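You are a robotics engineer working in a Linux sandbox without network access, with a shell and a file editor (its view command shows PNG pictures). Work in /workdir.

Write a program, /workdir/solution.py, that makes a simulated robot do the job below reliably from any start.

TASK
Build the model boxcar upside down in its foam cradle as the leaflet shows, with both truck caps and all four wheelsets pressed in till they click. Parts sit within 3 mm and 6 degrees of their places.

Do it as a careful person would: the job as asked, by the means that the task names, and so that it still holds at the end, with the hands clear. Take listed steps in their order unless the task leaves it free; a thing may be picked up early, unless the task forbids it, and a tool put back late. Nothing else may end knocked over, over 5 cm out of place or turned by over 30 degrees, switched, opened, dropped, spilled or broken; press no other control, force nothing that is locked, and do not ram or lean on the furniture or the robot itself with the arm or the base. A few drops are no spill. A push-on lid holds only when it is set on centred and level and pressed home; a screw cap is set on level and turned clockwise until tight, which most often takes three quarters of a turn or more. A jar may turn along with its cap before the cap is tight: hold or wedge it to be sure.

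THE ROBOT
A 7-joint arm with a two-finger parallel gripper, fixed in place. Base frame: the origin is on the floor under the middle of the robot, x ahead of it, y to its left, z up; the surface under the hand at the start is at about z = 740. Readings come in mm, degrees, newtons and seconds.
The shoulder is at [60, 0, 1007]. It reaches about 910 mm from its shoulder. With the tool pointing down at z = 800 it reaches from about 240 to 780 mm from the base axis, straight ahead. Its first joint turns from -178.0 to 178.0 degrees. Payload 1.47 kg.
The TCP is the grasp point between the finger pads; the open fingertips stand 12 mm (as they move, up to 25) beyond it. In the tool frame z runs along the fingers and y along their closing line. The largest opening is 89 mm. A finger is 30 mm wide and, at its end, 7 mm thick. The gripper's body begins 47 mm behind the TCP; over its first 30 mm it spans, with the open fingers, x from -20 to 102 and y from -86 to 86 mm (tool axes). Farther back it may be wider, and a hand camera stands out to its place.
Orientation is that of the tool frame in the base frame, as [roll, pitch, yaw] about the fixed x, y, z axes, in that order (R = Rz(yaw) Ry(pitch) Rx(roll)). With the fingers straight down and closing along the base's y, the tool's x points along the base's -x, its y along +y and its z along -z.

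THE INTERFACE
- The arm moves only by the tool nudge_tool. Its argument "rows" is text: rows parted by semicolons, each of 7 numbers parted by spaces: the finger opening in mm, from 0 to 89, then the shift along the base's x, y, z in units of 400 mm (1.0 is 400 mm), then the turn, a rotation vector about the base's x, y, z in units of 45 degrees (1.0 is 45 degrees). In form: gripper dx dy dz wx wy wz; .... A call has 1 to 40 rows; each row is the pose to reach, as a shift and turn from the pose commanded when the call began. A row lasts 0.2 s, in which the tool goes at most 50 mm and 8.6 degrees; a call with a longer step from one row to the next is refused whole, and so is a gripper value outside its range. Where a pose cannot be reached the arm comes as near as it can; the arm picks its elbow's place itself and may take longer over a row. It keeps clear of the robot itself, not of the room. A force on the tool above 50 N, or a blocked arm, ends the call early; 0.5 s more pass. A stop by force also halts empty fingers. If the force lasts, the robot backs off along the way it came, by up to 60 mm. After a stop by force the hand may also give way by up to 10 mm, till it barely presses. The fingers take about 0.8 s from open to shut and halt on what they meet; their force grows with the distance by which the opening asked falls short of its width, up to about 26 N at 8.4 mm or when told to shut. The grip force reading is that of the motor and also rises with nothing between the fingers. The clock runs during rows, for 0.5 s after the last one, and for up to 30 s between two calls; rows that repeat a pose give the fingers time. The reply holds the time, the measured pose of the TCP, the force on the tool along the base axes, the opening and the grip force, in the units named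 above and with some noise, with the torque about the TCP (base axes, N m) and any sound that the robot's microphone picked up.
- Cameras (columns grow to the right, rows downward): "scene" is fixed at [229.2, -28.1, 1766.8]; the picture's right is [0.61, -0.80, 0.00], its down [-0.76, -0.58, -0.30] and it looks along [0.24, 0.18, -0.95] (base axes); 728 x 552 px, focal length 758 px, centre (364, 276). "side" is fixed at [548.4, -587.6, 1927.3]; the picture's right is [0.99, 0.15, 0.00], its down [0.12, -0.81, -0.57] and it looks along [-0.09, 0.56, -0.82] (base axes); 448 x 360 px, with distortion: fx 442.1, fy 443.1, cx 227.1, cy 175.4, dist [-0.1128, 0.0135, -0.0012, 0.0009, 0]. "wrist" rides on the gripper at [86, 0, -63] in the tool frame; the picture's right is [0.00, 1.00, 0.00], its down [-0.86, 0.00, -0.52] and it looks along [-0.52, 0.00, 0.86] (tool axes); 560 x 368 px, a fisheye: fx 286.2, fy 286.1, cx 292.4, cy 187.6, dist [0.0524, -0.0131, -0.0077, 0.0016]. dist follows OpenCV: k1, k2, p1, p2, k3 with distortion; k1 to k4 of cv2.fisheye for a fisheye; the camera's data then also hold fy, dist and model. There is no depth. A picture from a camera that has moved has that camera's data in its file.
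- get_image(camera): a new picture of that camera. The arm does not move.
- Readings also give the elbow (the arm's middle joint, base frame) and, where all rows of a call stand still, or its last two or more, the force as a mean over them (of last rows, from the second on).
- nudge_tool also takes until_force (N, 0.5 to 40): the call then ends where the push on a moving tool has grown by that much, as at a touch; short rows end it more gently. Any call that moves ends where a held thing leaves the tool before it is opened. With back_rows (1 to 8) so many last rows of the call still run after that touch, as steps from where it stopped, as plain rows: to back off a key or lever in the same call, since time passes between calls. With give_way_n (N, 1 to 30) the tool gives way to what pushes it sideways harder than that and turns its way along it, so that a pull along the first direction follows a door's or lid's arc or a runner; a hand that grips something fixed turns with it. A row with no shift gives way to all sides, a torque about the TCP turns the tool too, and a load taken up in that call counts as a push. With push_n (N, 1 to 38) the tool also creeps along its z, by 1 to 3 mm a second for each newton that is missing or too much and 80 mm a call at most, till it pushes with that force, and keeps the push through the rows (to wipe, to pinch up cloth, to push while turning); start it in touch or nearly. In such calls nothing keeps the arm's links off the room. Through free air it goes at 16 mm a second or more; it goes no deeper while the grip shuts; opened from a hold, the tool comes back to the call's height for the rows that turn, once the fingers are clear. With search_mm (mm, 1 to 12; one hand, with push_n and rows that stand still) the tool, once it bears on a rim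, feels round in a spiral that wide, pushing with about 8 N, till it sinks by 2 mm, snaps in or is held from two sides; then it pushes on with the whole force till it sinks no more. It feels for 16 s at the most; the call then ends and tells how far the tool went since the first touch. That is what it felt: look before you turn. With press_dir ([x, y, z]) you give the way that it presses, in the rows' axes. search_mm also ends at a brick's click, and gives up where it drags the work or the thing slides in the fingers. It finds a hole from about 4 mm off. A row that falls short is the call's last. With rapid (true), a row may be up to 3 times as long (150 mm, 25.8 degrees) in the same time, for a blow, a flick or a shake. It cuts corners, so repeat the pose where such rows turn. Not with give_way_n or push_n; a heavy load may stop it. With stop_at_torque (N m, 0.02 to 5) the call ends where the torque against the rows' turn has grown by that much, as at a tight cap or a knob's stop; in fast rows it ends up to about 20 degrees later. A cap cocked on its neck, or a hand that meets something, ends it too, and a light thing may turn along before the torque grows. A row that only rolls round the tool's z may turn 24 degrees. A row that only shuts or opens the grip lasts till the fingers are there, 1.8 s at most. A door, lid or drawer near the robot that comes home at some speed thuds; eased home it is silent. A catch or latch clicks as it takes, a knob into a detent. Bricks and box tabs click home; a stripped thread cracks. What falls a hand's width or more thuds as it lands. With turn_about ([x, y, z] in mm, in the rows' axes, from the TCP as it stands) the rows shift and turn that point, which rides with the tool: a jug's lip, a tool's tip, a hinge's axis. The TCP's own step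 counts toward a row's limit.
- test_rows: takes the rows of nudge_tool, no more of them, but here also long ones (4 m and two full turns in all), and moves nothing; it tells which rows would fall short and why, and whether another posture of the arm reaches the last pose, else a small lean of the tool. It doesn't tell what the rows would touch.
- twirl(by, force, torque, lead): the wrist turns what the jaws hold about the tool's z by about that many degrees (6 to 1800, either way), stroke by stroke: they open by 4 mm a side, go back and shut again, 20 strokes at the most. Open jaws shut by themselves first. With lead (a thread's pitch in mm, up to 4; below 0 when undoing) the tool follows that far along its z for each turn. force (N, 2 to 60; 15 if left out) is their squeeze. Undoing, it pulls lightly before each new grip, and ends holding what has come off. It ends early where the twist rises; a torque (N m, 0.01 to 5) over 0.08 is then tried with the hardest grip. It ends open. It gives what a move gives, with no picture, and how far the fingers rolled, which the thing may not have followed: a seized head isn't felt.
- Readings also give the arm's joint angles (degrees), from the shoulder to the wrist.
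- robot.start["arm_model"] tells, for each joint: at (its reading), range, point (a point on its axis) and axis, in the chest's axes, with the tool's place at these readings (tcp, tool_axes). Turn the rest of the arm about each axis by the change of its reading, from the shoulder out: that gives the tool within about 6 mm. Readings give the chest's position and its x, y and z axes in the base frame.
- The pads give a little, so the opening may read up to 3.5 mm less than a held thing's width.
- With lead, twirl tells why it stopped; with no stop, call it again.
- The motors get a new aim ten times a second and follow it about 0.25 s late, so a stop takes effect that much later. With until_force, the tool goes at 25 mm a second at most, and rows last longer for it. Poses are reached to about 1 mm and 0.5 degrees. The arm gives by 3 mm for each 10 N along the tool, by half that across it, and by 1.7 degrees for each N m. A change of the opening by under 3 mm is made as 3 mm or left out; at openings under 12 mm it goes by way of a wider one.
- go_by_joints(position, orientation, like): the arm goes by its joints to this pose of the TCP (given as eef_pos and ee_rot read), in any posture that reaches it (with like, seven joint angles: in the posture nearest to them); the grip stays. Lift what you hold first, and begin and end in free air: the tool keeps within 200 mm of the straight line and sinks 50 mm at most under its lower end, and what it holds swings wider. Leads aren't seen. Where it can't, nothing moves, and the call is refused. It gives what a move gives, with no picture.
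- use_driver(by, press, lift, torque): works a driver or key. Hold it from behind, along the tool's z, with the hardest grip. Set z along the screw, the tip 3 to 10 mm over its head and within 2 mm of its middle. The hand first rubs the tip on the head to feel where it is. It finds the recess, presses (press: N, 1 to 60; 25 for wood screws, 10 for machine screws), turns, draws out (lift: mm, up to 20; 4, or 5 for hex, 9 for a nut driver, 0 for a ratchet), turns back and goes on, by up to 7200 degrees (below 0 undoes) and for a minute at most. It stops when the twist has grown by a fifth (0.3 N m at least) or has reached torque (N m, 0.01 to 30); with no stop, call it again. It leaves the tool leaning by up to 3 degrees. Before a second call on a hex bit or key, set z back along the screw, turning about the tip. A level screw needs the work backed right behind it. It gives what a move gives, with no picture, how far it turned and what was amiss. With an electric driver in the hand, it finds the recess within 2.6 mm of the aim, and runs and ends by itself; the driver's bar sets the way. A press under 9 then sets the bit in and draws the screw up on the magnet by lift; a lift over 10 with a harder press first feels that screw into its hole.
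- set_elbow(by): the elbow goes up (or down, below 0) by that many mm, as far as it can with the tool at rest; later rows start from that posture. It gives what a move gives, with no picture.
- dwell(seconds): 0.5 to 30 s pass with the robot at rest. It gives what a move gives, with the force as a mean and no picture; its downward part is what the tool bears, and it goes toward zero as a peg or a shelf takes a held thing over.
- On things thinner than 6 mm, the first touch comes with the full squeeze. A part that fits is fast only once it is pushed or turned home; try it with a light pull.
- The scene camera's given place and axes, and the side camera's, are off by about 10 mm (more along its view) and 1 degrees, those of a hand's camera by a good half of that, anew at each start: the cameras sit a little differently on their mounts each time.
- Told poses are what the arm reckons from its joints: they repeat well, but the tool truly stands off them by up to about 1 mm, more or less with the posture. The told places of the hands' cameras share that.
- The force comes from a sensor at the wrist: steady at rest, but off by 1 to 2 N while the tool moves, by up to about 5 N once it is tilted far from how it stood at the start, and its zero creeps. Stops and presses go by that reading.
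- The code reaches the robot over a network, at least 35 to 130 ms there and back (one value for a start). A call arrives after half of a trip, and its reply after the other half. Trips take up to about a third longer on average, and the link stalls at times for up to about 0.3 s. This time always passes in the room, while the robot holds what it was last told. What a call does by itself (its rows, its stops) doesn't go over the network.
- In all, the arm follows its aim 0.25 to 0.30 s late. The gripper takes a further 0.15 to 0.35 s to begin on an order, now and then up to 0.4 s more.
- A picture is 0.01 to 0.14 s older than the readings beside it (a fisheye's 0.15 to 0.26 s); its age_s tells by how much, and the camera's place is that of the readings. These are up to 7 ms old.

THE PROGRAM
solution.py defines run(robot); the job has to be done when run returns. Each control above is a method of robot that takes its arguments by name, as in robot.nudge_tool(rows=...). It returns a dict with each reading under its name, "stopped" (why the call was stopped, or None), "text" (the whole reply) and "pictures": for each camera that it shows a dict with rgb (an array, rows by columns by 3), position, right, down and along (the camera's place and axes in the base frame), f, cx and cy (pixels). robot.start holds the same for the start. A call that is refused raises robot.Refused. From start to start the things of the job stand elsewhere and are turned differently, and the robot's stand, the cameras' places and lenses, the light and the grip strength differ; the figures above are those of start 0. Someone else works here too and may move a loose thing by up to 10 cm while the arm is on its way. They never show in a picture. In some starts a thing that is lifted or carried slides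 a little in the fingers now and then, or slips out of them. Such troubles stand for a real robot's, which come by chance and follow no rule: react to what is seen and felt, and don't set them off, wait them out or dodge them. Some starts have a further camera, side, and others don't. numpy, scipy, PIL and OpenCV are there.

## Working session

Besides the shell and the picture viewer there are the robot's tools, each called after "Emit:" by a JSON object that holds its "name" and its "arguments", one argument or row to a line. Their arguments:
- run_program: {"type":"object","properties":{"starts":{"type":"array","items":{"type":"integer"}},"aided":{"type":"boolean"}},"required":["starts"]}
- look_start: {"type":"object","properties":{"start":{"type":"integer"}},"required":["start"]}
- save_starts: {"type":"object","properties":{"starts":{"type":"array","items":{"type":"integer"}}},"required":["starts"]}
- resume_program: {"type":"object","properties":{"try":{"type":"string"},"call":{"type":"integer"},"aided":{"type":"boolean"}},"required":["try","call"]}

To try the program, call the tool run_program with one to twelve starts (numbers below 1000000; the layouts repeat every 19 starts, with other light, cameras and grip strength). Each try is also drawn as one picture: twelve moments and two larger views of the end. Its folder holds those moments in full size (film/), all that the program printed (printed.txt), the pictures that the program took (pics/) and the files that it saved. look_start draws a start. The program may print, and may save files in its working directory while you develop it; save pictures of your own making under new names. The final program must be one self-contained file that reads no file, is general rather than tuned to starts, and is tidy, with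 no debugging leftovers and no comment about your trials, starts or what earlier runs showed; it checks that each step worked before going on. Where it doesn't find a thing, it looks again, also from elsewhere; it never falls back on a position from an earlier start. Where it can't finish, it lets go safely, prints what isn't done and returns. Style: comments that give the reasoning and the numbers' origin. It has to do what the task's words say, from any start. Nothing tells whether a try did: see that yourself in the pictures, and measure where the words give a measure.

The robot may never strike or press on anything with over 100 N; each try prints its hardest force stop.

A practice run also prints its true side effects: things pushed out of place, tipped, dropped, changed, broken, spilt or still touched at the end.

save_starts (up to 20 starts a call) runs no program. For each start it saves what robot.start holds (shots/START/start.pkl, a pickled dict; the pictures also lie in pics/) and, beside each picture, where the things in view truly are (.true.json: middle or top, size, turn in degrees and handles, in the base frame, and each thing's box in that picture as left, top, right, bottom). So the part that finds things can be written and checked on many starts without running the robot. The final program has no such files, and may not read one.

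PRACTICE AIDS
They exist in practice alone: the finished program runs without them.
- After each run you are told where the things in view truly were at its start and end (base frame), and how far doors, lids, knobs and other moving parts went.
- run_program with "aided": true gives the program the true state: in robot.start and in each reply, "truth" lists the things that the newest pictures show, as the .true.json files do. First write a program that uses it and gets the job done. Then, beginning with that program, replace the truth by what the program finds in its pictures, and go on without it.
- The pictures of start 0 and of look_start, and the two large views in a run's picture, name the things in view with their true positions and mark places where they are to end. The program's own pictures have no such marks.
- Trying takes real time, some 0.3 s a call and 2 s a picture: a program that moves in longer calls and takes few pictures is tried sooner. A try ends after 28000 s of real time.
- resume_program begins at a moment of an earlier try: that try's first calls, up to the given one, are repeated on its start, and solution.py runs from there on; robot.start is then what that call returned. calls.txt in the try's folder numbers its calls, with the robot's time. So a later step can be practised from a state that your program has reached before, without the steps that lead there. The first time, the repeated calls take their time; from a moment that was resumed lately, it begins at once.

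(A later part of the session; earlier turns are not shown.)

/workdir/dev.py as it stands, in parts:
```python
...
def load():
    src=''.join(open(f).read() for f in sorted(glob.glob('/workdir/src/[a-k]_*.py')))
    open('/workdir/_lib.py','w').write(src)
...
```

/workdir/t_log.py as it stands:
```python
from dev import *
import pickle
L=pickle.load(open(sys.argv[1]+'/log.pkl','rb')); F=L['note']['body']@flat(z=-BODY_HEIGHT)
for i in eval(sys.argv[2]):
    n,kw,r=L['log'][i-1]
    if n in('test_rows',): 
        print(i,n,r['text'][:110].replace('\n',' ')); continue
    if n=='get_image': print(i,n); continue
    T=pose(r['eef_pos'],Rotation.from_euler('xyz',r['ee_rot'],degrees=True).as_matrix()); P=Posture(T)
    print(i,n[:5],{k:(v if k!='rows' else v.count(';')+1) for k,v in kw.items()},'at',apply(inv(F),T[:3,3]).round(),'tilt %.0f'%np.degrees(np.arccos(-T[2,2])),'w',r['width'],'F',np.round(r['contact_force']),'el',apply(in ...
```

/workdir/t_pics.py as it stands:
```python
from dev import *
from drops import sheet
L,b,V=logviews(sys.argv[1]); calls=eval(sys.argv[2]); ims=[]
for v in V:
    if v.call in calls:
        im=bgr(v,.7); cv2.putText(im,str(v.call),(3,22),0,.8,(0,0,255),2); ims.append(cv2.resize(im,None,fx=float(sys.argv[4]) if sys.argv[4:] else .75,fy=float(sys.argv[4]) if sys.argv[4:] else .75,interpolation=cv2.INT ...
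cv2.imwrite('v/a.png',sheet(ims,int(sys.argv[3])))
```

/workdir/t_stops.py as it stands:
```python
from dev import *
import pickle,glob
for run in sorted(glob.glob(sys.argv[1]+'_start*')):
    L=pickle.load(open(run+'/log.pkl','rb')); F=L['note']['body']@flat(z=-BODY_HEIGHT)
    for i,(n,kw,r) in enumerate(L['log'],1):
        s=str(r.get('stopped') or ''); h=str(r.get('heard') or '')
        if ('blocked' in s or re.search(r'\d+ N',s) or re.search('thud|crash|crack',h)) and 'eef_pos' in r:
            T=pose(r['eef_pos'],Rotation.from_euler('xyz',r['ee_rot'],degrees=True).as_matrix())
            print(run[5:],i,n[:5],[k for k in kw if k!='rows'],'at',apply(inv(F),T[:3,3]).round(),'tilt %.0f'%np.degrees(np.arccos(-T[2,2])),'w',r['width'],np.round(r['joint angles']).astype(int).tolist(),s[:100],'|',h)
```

Emit:
{"name": "resume_program", "arguments": {
  "try": "024_start217",
  "call": 296
}}

```text
start 217: the program ran to its end; ended at 596 s after 13 calls; force stops 0; side effects: none; picture: runs/026_start217/film.png
truly, at the start (base frame, mm): steel weight middle [297.0, 341.0, 744.0], turned -129.0 degrees; underframe middle [326.0, 132.0, 746.0], turned -34.0 degrees; knuckle coupler middle [186.0, 295.0, 745.0], turned 41.0 degrees; truck frame middle [603.0, 83.0, 748.0], turned -61.0 degrees; knuckle coupler middle [361.0, 346.0, 745.0], turned -132.0 degrees; truck frame middle [757.0, 146.0, 748.0], turned -142.0 degrees; truck cap middle [453.0, 137.0, 745.0], turned 109.0 degrees; wheelset middle [626.0, -151.0, 750.0], turned 58.0 degrees; wheelset middle [498.0, 94.0, 750.0], turned -70.0 degrees; truck cap middle [168.0, 344.0, 745.0], turned -175.0 degrees; wheelset middle [723.0, -12.0, 750.0], turned -89.0 degrees; wheelset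 middle [675.0, -15.0, 751.0], turned 68.0 degrees; boxcar leaflet middle [526.0, 358.0, 885.0], turned -44.0 degrees; boxcar body middle [460.0, 233.0, 785.0], turned -45.0 degrees
truly, at the end (base frame, mm): underframe middle [460.0, 234.0, 810.0], turned 135.0 degrees; knuckle coupler middle [390.0, 304.0, 813.0], turned 135.0 degrees; truck frame middle [404.0, 291.0, 819.0], turned 135.0 degrees; knuckle coupler middle [530.0, 165.0, 813.0], turned -45.0 degrees; truck frame middle [517.0, 178.0, 819.0], turned -45.0 degrees; truck cap middle [453.0, 137.0, 745.0], turned 109.0 degrees; wheelset middle [626.0, -151.0, 750.0], turned 58.0 degrees; wheelset middle [498.0, 94.0, 750.0], turned -70.0 degrees; truck cap middle [404.0, 291.0, 823.0], turned -114.0 degrees; wheelset middle [723.0, -12.0, 750.0], turned -89.0 degrees; wheelset middle [675.0, -15.0, 751.0], turned 68.0 degrees; boxcar leaflet middle [526.0, 358.0, 885.0], turned -44.0 degrees; boxcar body middle [460.0, 234.0, 785.0], turned -45.0 degrees; wheelset holder middle [559.0, -21.0, 743.0], turned -45.0 degrees
8 [402.3, 290.1, 852.8] [-1.6, -2.0, 8.1] None
9.5 [402.4, 290.1, 852.8] [-1.9, -1.1, 8.1] None
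11 [402.6, 290.3, 852.7] [-2.6, -1.6, 10.1] None
12.5 [402.7, 290.4, 852.7] [-1.6, -2.4, 11.7] None
14 [402.8, 290.5, 852.7] [-2.3, -2.9, 13.2] None
16 [402.8, 290.5, 852.7] [-4.1, -4.4, 17.6] None
18 [402.9, 290.6, 852.7] [-4.0, -4.3, 17.5] None
21 [402.9, 290.6, 852.7] [-4.9, -5.2, 19.8] None
24 [403.0, 290.7, 852.6] [-6.4, -6.5, 23.8] None
touch 852.9
```

```bash
cd /workdir && python - <<'E'
import pickle,glob,re
for run in sorted(glob.glob('runs/02[024]_start*')):
    try: L=pickle.load(open(run+'/log.pkl','rb')); D=open(run+'/dev.txt').read()
    except: continue
    out=[]
    for m in re.finditer(r'(\d+) sunk truck cap at the (\w+) end (\S+)',D):
        i=int(m[1]); a,b=L['log'][i-1][2],L['log'][i][2]; p=L['log'][i-3][2]
        if 'contact_force' not in p: p=L['log'][i-4][2]
        if 'contact_force' in b: out.append('%s %5s F%4.1f %s %s'%(m[2][0],m[3],a['contact_force'][2]-p['contact_force'][2],'stop' if a['stopped'] else 'free',(a.get('heard') or '')+'/'+(b.get('heard') or '').upper()))
    print(run[5:],' | '.join(out))
E
python t_log.py runs/024_start219 "range(509,522)" | cut -c1-110; python t_stops.py runs/024 | grep -v start223 | cut -c1-200; python t_pics.py runs/024_start219 "[439,442,458,500,516]+list(range(546,556))" 3
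```

```text
020_start40 l  0.18 F 1.1 stop /SNAP | r  -0.3 F-0.2 stop /
020_start53 l -0.09 F 0.7 stop / | r  0.53 F 0.8 stop /
020_start58 l  0.08 F 0.9 stop / | r  0.09 F 0.5 stop /
020_start60 
020_start61 l  0.03 F 1.1 stop / | r   0.1 F 0.7 stop /
020_start63 l  0.11 F 0.8 stop / | r  0.34 F 0.3 stop /
020_start64 l  0.09 F 1.1 stop /SNAP | r   0.3 F 0.9 stop /
020_start65 l  0.48 F 0.8 stop / | r  0.69 F 0.8 stop /
020_start66 l  0.33 F 0.6 stop / | r  5.42 F 0.9 stop / | r  0.05 F 0.4 stop /
020_start69 l -0.14 F 0.0 stop / | r  0.16 F 0.6 stop /
020_start70 l -0.12 F 0.6 stop / | r  0.63 F 0.5 stop /
020_start71 l -0.47 F 0.6 stop / | r -0.55 F 0.5 stop /
022_start200 l -0.37 F 0.9 stop / | r  0.26 F 0.6 stop /
022_start201 l  0.07 F 1.0 stop / | r   0.8 F 1.0 stop /
022_start202 l -0.22 F 0.6 stop / | r  0.18 F 1.2 stop /
022_start203 
022_start204 
022_start205 l -0.39 F 0.7 stop /SNAP | r -0.47 F 0.8 stop /
022_start206 l   0.6 F 0.7 stop / | r -0.32 F 0.6 stop /
022_start207 l -0.34 F 0.7 stop /SNAP | r -0.57 F 0.4 stop /
022_start208 l -0.16 F 0.8 stop /SNAP | r  0.51 F 0.7 stop /
022_start209 l -0.02 F 0.8 stop / | r -0.44 F 0.8 stop /
022_start210 l -0.16 F 0.5 stop / | r  0.33 F 0.6 stop /
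022_start211 l -0.65 F 1.0 stop / | r  0.21 F 0.6 stop /
024_start216 l -0.04 F 0.8 stop / | r -0.31 F 0.7 stop /
024_start217 l -0.24 F 1.0 stop /SNAP | r -0.01 F 0.8 stop /
024_start218 l  0.15 F 0.1 stop / | r -0.35 F 1.0 stop /
024_start219 l  0.13 F 0.4 stop /SNAP | r  0.26 F 0.8 stop /
024_start220 l -0.25 F 1.1 stop / | r -0.51 F 0.8 stop /
024_start221 l  0.72 F 1.0 stop / | r  5.38 F 1.0 stop / | r  5.14 F 1.2 stop /
024_start222 l  0.13 F 0.3 stop / | r  0.44 F 0.5 stop /
024_start223 
024_start224 l  3.05 F 0.4 stop / | l  2.66 F 0.9 stop / | l  3.05 F 0.3 stop / | l  7.26 F 1.0 stop / | l -0.33 F 1.1 stop / | r  -1.2 F 0.7 stop /
024_start225 l -0.26 F 0.7 stop / | r -0.17 F 0.6 stop /
024_start226 l -0.12 F 0.6 stop / | r -0.11 F 0.5 stop /
024_start227 l  0.03 F 0.4 stop / | r  0.24 F 0.5 stop /
509 nudge {'rows': 16, 'until_force': 2.0} at [ 123. -136.   30.] tilt 34 w 20.9 F [ 0. -0.  1.] el [  69. -54
510 nudge {'rows': 3} at [ 123. -136.   30.] tilt 34 w 33.1 F [ 0. -0.  0.] el [  69. -546.  476.] J [-26, 38,
511 nudge {'rows': 6} at [ 127. -161.   67.] tilt 34 w 33.1 F [ 0. -0.  0.] el [  52. -581.  502.] J [-37, 31,
512 set_e {'by': 100} at [ 127. -161.   67.] tilt 34 w 33.1 F [ 1. -0.  0.] el [   9. -549.  518.] J [-19, 24,
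513 test_rows every row is in reach
514 nudge {'rows': 18} at [ 120. -119.   83.] tilt 0 w 33.1 F [ 1. -0. -0.] el [ -67. -459.  492.] J [34, 31, 
515 nudge {'rows': 3} at [ 120. -119.   83.] tilt 0 w 88.9 F [ 1. -0.  0.] el [ -67. -459.  492.] J [34, 31, -
516 get_image
517 nudge {'rows': 3} at [ 120. -119.   83.] tilt 0 w 48.6 F [ 1. -0. -0.] el [ -67. -459.  492.] J [34, 31, -
518 nudge {'rows': 4} at [ 125. -118.   63.] tilt 2 w 48.6 F [ 1. -0.  0.] el [ -63. -453.  486.] J [33, 33, -
519 nudge {'rows': 18, 'until_force': 2.0} at [ 125. -118.   37.] tilt 2 w 48.6 F [ 1. -0.  0.] el [ -60. -444
520 nudge {'rows': 3} at [ 125. -118.   37.] tilt 2 w 37.6 F [ 1. -0.  0.] el [ -59. -444.  476.] J [33, 36, -
521 nudge {'rows': 5} at [ 125. -117.   67.] tilt 2 w 37.6 F [ 1. -0. -0.] el [ -63. -455.  487.] J [33, 32, -
024_start216 99 nudge [] at [-26. -99. 136.] tilt 0 w 0.0 [23, -6, -7, 140, -1, 46, 42] stopped in row 7: the held thing left the tool; the commanded pose is now the measured one | thud
024_start219 78 nudge [] at [ 56.  -3. 153.] tilt 20 w 0.0 [11, 54, 26, 54, -1, 80, -104]  | thudTraceback (most recent call last):
  File "/workdir/t_stops.py", line 4, in <module>
    L=pickle.load(open(run+'/log.pkl','rb')); F=L['note']['body']@flat(z=-BODY_HEIGHT)
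                                                ~~~~~~~~~^^^^^^^^
KeyError: 'body'
```

View /workdir/v/a.png

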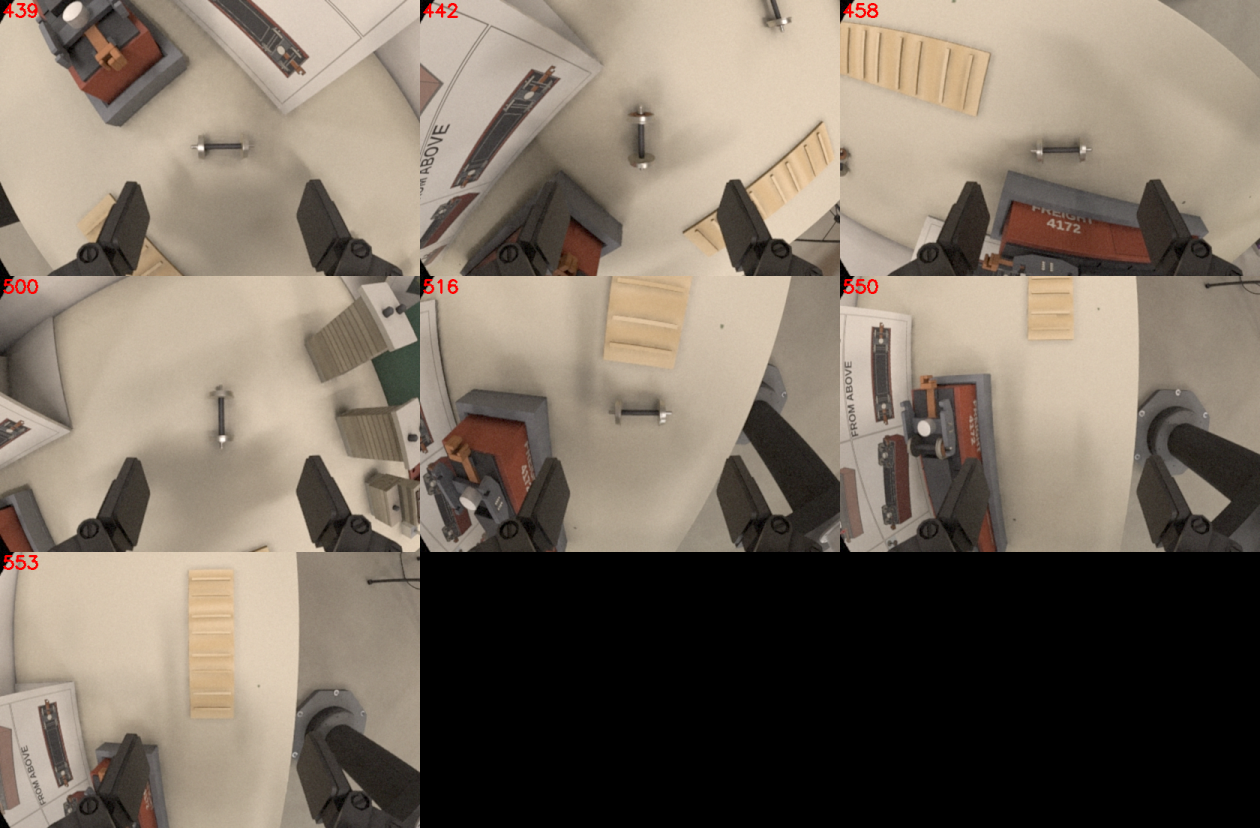

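```bash
cd /workdir && ls && wc -l src/*.py && cat mk.sh
```

```text
__pycache__
_lib.py
cal0.pkl
cases.py
det.pkl
dev.py
dev.txt
drops.py
g.pkl
lay.py
m1.py
m2.py
m3.py
m4.py
m5.py
m6.py
m7.py
map.py
mk.sh
mont.py
pics
runs
shots
solution.py
src
start0
state.py
t_body.py
t_det.py
t_det2.py
t_det3.py
t_escape.py
t_fk.py
t_gap.py
t_grasp.py
t_hand.py
t_hint.py
t_leaf.py
t_leaf2.py
t_leaf3.py
t_leaf4.py
t_log.py
t_pics.py
t_pinch.py
t_plan.py
t_post.py
t_press.py
t_route.py
t_slips.py
t_starts.py
t_stops.py
t_stray.py
t_table.py
truth.py
v
    97 src/a_geom.py
   155 src/b_shape.py
   137 src/c_parts.py
   217 src/d_fit.py
   118 src/e_room.py
   120 src/f_arm.py
   219 src/g_pilot.py
   276 src/h_find.py
   222 src/i_grasp.py
   204 src/i_stray.py
   105 src/j_survey.py
   493 src/k_build.py
    30 src/l_main.py
    28 src/x1.py
    38 src/x2.py
    41 src/x3.py
    31 src/xbase.py
     1 src/y0.py
    28 src/y1.py
    26 src/y2.py
    45 src/y3.py
    20 src/y4.py
    13 src/y5.py
     9 src/y6.py
    56 src/y7.py
    30 src/y8.py
    10 src/y_state.py
    28 src/z_log.py
  2797 total
#!/bin/bash
# usage: mk.sh main...   builds solution.py from the modules
cd /workdir
cat src/[a-l]_*.py $(for m in "$@"; do echo src/$m.py; done) > solution.py && python -m py_compile solution.py && wc -l solution.py
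```

```bash
cd /workdir && cat src/a_geom.py src/b_shape.py src/c_parts.py
```

```text
import copy
import functools
import itertools
import re

import cv2
import numpy as np
from scipy.spatial import ConvexHull
from scipy.spatial.transform import Rotation


# ---------------------------------------------------------------- poses
# A pose is a 4 x 4 matrix, in mm. Angles are in degrees.

UP = np.array([0.0, 0.0, 1.0])


def pose(place=(0, 0, 0), turn=None):
    T = np.eye(4)
    T[:3, 3] = place
    if turn is not None:
        T[:3, :3] = turn
    return T


def spin(axis, degrees):
    return Rotation.from_euler(axis, degrees, degrees=True).as_matrix()


def flat(x=0.0, y=0.0, z=0.0, yaw=0.0):
    return pose((x, y, z), spin("z", yaw))


def inv(T):
    return pose(-T[:3, :3].T @ T[:3, 3], T[:3, :3].T)


def apply(T, points):
    return np.asarray(points, float) @ T[:3, :3].T + T[:3, 3]


def shifted(T, by):
    return pose(T[:3, 3] + by, T[:3, :3])


def twist(six):
    """The pose for a shift and a rotation vector."""
    return pose(six[:3], Rotation.from_rotvec(six[3:], degrees=True).as_matrix())


def twists(sixes):
    T = np.tile(np.eye(4), (len(sixes), 1, 1))
    T[:, :3, :3], T[:, :3, 3] = Rotation.from_rotvec(sixes[:, 3:], degrees=True).as_matrix(), sixes[:, :3]
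    return T


def untwist(T):
    return np.r_[T[:3, 3], Rotation.from_matrix(T[:3, :3]).as_rotvec(degrees=True)]


def yaw_of(T):
    return np.degrees(np.arctan2(T[1, 0], T[0, 0]))


def lean_of(T):
    """The angle between a pose's z axis and the vertical."""
    return np.degrees(np.arccos(np.clip(T[2, 2], -1, 1)))


def wrap(angle, period=360.0):
    return (angle + period / 2) % period - period / 2


def norm(v):
    return np.linalg.norm(v, axis=-1)


def unit(v):
    return v / np.maximum(norm(v), 1e-9)[..., None]


def cross(a, b):
    return np.array([a[1] * b[2] - a[2] * b[1], a[2] * b[0] - a[0] * b[2], a[0] * b[1] - a[1] * b[0]])


def tipping(start, end, about=np.zeros(3)):
    """The least turn about a point that takes one direction to another."""
    axis = cross(start, end)
    turn = Rotation.from_rotvec(unit(axis) * np.arctan2(norm(axis), start @ end)).as_matrix()
    return pose(about - turn @ about, turn)


def downward(heading):
    """The tool's axes with the fingers straight down and the camera towards this heading."""
    return spin("z", heading) @ np.diag([1.0, -1.0, -1.0])


# ---------------------------------------------------------------- shapes

class Solid:
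    """Outlines (the first is the outer one, the rest are holes), extruded along an axis.

    An outline is a circle (a, b, radius) or an anticlockwise list of corners, in the two
    other axes. With marked_ends, the ends count as edges also where they meet another solid.
    """

    SKIN = 0.04  # edge points stand off by this much, so that a solid doesn't hide its own edges

    def __init__(self, outlines, axis, lo, hi, marked_ends=False):
        self.outlines, self.lo, self.hi = outlines, min(lo, hi), max(lo, hi)
        self.marked_ends = marked_ends
        self.axes = np.eye(3)[[k for k in range(3) if k != axis] + [axis]]
        loops = []
        for k, outline in enumerate(outlines):
            if np.ndim(outline) == 1:
                t = np.linspace(0, 2 * np.pi, 24, endpoint=False)
                radius = outline[2] / (np.cos(np.pi / 24) if k else 1)
                outline = np.c_[np.cos(t), np.sin(t)] * radius + outline[:2]
            loops.append(np.array(outline, float))
        self.tails = np.vstack(loops)
        self.sides = np.vstack([np.roll(loop, -1, 0) - loop for loop in loops])
        self.corners = np.array([np.r_[c, h] for c in loops[0] for h in (lo, hi)]) @ self.axes

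    def covers(self, q):
        """Which plane points lie within the outlines (even-odd rule)."""
        t = (q[:, 1:] - self.tails[:, 1]) / np.where(self.sides[:, 1] == 0, 1e-12, self.sides[:, 1])
        crossed = (t >= 0) & (t < 1) & (q[:, :1] < self.tails[:, 0] + t * self.sides[:, 0])
        return crossed.sum(1) % 2 == 1

    def contains(self, points):
        q = points @ self.axes.T
        return (q[:, 2] > self.lo) & (q[:, 2] < self.hi) & self.covers(q[:, :2] + 1e-7)

    def hides(self, points, eye):
        """For which points the line of sight from the eye passes through this solid."""
        p = points @ self.axes.T
        d = self.axes @ eye - p
        d[d == 0] = 1e-9
        t0 = (np.r_[self.tails.min(0), self.lo] - p) / d
        t1 = (np.r_[self.tails.max(0), self.hi] - p) / d
        enter = np.maximum(np.minimum(t0, t1).max(1), 0)
        leave = np.minimum(np.maximum(t0, t1).min(1), 1)
        hit = leave > enter
        if hit.any():
            q = (p + d * enter[:, None])[hit, :2] + 1e-7
            run = (d * (leave - enter)[:, None])[hit, :2]
            gap = self.tails - q[:, None]
            det = run[:, :1] * self.sides[:, 1] - run[:, 1:] * self.sides[:, 0]
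            det[det == 0] = 1e-12
            s = (gap[..., 0] * self.sides[:, 1] - gap[..., 1] * self.sides[:, 0]) / det
            t = (gap[..., 0] * run[:, 1:] - gap[..., 1] * run[:, :1]) / det
            cuts = ((s > 0) & (s < 1) & (t >= 0) & (t <= 1)).any(1)
            hit[hit] = cuts | self.covers(q + run / 2)
        return hit

    def heights(self, spacing):
        n = max(1, int((self.hi - self.lo) / spacing + 0.37))
        return self.lo + (self.hi - self.lo) * (np.arange(n) + 0.5) / n

    def walls(self, spacing):
        """Points all over the faces that run along the axis."""
        ring = np.vstack([tail + np.outer(np.arange(0, 1, spacing / norm(side)), side)
                          for tail, side in zip(self.tails, self.sides)])
        heights = np.linspace(self.lo, self.hi, 2 + int((self.hi - self.lo) / spacing))
        return np.array([np.r_[q, h] for q in ring for h in heights]) @ self.axes

    def edges(self, spacing):
        """Rows of (point, direction, normal of one face, normal of the other) along the edges."""
        rows = []
        for k, outline in enumerate(self.outlines):
            sign = -1 if k else 1
            if np.ndim(outline) == 1:
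                n = max(16, int(2 * np.pi * outline[2] / spacing))
                t = (np.arange(n) + 0.5) * 2 * np.pi / n
                rim = [(outline[:2] + outline[2] * o, sign * o) for o in np.c_[np.cos(t), np.sin(t)]]
            else:
                corners = np.array(outline, float)
                sides = np.roll(corners, -1, 0) - corners
                outs = sign * unit(sides[:, ::-1] * [1, -1])
                rim = []
                for corner, side, out, before in zip(corners, sides, outs, np.roll(outs, 1, 0)):
                    n = int(norm(side) / spacing + 0.37)
                    rim += [(corner + side * (i + 0.5) / n, out) for i in range(n)]
                    if before @ side < -0.3 * norm(side):
                        rows += [(np.r_[corner, h], UP, np.r_[before, 0], np.r_[out, 0])
                                 for h in self.heights(spacing)]
            for (q, out), (h, way) in itertools.product(rim, ((self.lo, -1), (self.hi, 1))):
                if self.marked_ends:
                    h -= way * 3 * self.SKIN
                rows.append((np.r_[q, h], np.r_[-out[1], out[0], 0], np.r_[out, 0], way * UP))
        return np.array(rows) @ self.axes

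    def flanks(self, eye, spacing):
        """Rows as from edges, along the two lines where a round solid turns away from the eye."""
        outline = self.outlines[0]
        if np.ndim(outline) != 1:
            return np.zeros((0, 4, 3))
        to_eye = (self.axes @ eye)[:2] - outline[:2]
        if norm(to_eye) < 1.5 * outline[2]:
            return np.zeros((0, 4, 3))
        rows = []
        for way in (-1, 1):
            t = np.arctan2(to_eye[1], to_eye[0]) + way * np.arccos(outline[2] / norm(to_eye))
            out, round_ = np.array([np.cos(t), np.sin(t), 0]), np.array([-np.sin(t), np.cos(t), 0])
            rows += [(np.r_[outline[:2], h] + outline[2] * out, UP, out + 0.1 * round_, out - 0.1 * round_)
                     for h in self.heights(spacing)]
        return np.array(rows) @ self.axes


def box(x0, x1, y0, y1, z0, z1):
    (x0, x1), (y0, y1) = sorted((x0, x1)), sorted((y0, y1))
    return Solid([[(x0, y0), (x1, y0), (x1, y1), (x0, y1)]], 2, z0, z1)


def oblong(x, y):
    return [(-x, -y), (x, -y), (x, y), (-x, y)]


class Shape:
    """A rigid thing made of solids. The blanks only hide things: they have no edges to be matched."""

    def __init__(self, solids, spacing=1.2, blanks=()):
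        self.solids, self.spacing, self.blanks = solids, spacing, list(blanks)
        self.corners = np.vstack([s.corners for s in solids + self.blanks])
        kept = [np.zeros((0, 4, 3))]
        for solid in solids:
            rows = solid.edges(spacing)
            seam = np.zeros(len(rows), bool)
            for other, (a, b) in itertools.product(solids + self.blanks, ((2, 3), (3, 2))):
                if other is not solid:
                    seam |= other.contains(rows[:, 0] + Solid.SKIN * (2 * rows[:, a] - rows[:, b]))
            kept.append(rows[~seam])
        self.rows = np.vstack(kept)

    def hides(self, points, eye):
        hidden = np.zeros(len(points), bool)
        for solid in self.solids + self.blanks:
            hidden |= solid.hides(points, eye)
        return hidden

    def all_edges(self, eye):
        return np.vstack([self.rows] + [s.flanks(eye, self.spacing) for s in self.solids])

    def seen_edges(self, eye):
        """The edge rows in sight of the eye, and which of them are outline rather than crease."""
        rows = self.all_edges(eye)
        facing = np.einsum("nkj,nj->nk", rows[:, 2:], eye - rows[:, 0]) > 0
        seen = facing.any(1)
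        seen[seen] = ~self.hides(rows[seen, 0] + Solid.SKIN * (rows[seen, 2] + rows[seen, 3]), eye)
        return rows[seen], ~facing[seen].all(1), np.flatnonzero(seen)


# ---------------------------------------------------------------- the kit
# All sizes are in mm and were measured by fitting these shapes to close-up pictures. A part's
# frame has z up as the part is to be fitted, with the origin on its underside (a wheelset: its axle).

POST, PIN = 80.0, 30.0      # the tall posts and the short pins, from the body's middle
POST_HEIGHT = 19.0
BODY_HEIGHT = 64.0          # the body's upper face over the table
PLATE, RING, BOLSTER = 3.7, 3.3, 5.0  # thicknesses of what is stacked on a post
SLOT, AXLE = 18.0, 11.0     # a seated axle, in its truck's frame
SIDES = (-1, 1)
RANDOM = np.random.default_rng(0)


def mirrored(half):
    return half + [(-a, b) for a, b in half[::-1]]


BODY = Shape([box(-114, 114, -28, 28, -36, 0)]
             + [Solid([(s * POST, 0, 3.5)], 2, 0, POST_HEIGHT - 0.4) for s in SIDES]
             + [Solid([(s * PIN, 0, 2.5)], 2, 0, 5) for s in SIDES],
             spacing=1.5, blanks=[box(-122, 122, -36, 36, -BODY_HEIGHT, -35.99)])

SIDE_FRAME = mirrored([(12.2, 0), (25, 5), (24.5, 16), (21.2, 16), (20.1, 14.4), (20.1, 9.7),
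                       (16.1, 9.7), (16.1, 14.4), (15, 16)])

KNUCKLE = [(34.4, -6), (41.5, -6), (41.5, -3.7), (39.2, -3.7), (39.2, 2.1), (43.3, 2.1), (43.3, -1.9),
           (46, -1.9), (46, 6), (34.4, 6)]


class Grip:
    """A place on a part where the pads can take it: the hand's turns there, and the part's width.

    The fingertips go down to the point's z, or to the floor at the lowest; the faces reach up to top.
    An exact grip allows of no tilt and no shift.
    """

    def __init__(self, point, floor, top, width, turns=(0, 180), exact=False):
        self.point, self.floor, self.top, self.width = np.array(point, float), floor, top, width
        self.turns, self.exact = turns, exact


class Kind:
    """A kind of part: how many there are, its shape, its period of symmetry about z, its grips.

    It is fitted with the first of these grips. The rolls are the turns about y that leave it as it was.
    """

    def __init__(self, name, count, shape, period, grips, rolls=(0,)):
        self.name, self.count, self.shape, self.period, self.grips = name, count, shape, period, grips
        self.low, self.high = shape.corners.min(0), shape.corners.max(0)
        self.middle = (self.low + self.high) / 2
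        self.rolls = np.array([pose(self.middle, spin("y", roll)) @ pose(-self.middle) for roll in rolls])

    def bulk(self):
        return np.prod((self.high - self.low)[:2])

    def righted(self, T):
        """Of the poses that look the same as this one, the most upright."""
        return min(T @ self.rolls, key=lean_of)

    def skin(self):
        return np.vstack([solid.walls(1.5) for solid in self.shape.solids])

    def hull(self):
        """The centre of mass, and the normals of the convex hull's faces over their distances from it."""
        points = RANDOM.uniform(self.low, self.high, (20000, 3))
        centre = points[np.any([solid.contains(points) for solid in self.shape.solids], axis=0)].mean(0)
        faces = ConvexHull(self.shape.corners - centre).equations
        return centre, faces[:, :3] / -faces[:, 3:]

    def rest(self, down):
        """Which of its directions ends up down, if it is let go with this one down.

        It tips onto the face that lies under its centre of mass, again and again.
        """
        faces = self.hull[1]
        for _ in range(6):
            down = faces[(down @ faces.T).argmax(-1)]
        return unit(down)


WEIGHT = Kind(
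    "steel weight", 1,
    Shape([Solid([oblong(43, 11), (PIN, 0, 3), (-PIN, 0, 3)], 2, 0, 9)]), 180,
    [Grip((x, 0, 2), 0.5, 9, 22) for x in (0, -25, 25)], rolls=(0, 180))
UNDERFRAME = Kind(
    "underframe", 1,
    Shape([Solid([oblong(113.7, 23), (POST, 0, 4), (-POST, 0, 4)], 2, 0, PLATE), box(-48.2, 48.2, -15, 15, PLATE, 13)]
          + [box(a * 104.7, a * 113.7, b * 4.6, b * 7.5, PLATE, 7) for a in SIDES for b in SIDES], spacing=1.5), 180,
    [Grip((x, 0, 6), 4.3, 13, 30) for x in (0, -28, 28)])
COUPLER = Kind(
    "coupler", 2,
    Shape([Solid([(0, 0, 8.5), (0, 0, 3.9)], 2, 0, RING), box(7, 34.4, -4, 4, 0, RING),
           Solid([KNUCKLE], 2, 0, 10)], spacing=0.8), 360,
    # The knuckle is three times as tall as the ring. The pads end just short of the underframe's ribs.
    [Grip((50.5, 0, 0.8), 0.5, 10, 12, (180,), exact=True), Grip((38, 0, 1), 0.5, 10, 12),
     Grip((0, 0, 0.5), 0.5, RING, 17), Grip((18.75, 0, 0.5), 0.5, RING, 54.5, (90, 270))])
TRUCK = Kind(
    "truck frame", 2,
    Shape([Solid([oblong(7, 20), (0, 0, 4)], 2, 0, BOLSTER)]
          + [Solid([SIDE_FRAME], 1, s * 20, s * 24) for s in SIDES], spacing=0.8), 180,
    [Grip((0, 0, 5), 0.5, 16, 48), Grip((0, 0, 0.8), 0.5, BOLSTER, 14, (90, 270))]
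    + [Grip((0, s * 22, 7), 6, 16, 4) for s in SIDES])
CAP = Kind(
    "truck cap", 2,
    Shape([Solid([(0, 0, 7), (0, 0, 3.7)], 2, 0, 10.7)], spacing=0.8, blanks=[Solid([(0, 0, 5)], 2, 7, 10.7)]), 0,
    [Grip((0, 0, 3), 0.5, 10.7, 14, range(0, 360, 15))])
WHEELSET = Kind(
    "wheelset", 4,
    Shape([Solid([(0, 0, 2.25)], 1, -14.75, 14.75, marked_ends=True)]
          + [Solid([(0, 0, radius)], 1, s * a, s * b) for s in SIDES
             for radius, a, b in ((10.5, 14.75, 15.75), (9.5, 15.75, 18.7), (1.4, 18.7, 25))], spacing=0.8), 180,
    [Grip((0, 0, 3.3), 3.3, 9.5, 37.4)] + [Grip((0, s * 8, -7), -10, 1, 21, (90, 270)) for s in SIDES],
    rolls=range(0, 360, 2))
HOLDER = Kind("wheelset holder", 1, Shape([box(-88, 88, -26, 26, 0, 7)], spacing=2), 180, [])
KINDS = (UNDERFRAME, TRUCK, WEIGHT, COUPLER, WHEELSET, CAP, HOLDER)


def tip_length(opening):
    """How far the fingertips stand beyond the TCP: they swing on 55 mm links (checked by touch)."""
    return np.sqrt(55.0**2 - (opening / 2 - 9.0) ** 2) - 29.8


# A finger's outline from its tip up: (from, to, thickness behind the pad's face).
FINGER = ((0, 18, 7), (18, 38, 14), (38, 54, 22), (52, 80, 42))


@functools.lru_cache(None)
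def finger_screen(opening):
    """What the fingers hide from the hand's camera, a millimetre too large all round."""
    tip, y = tip_length(opening), opening / 2
    return Shape([], blanks=[box(-16.5, 16.5, s * (y - 0.5), s * (y + thick + 1), tip - top, tip - foot + 1)
                             for s in SIDES for foot, top, thick in FINGER])
```

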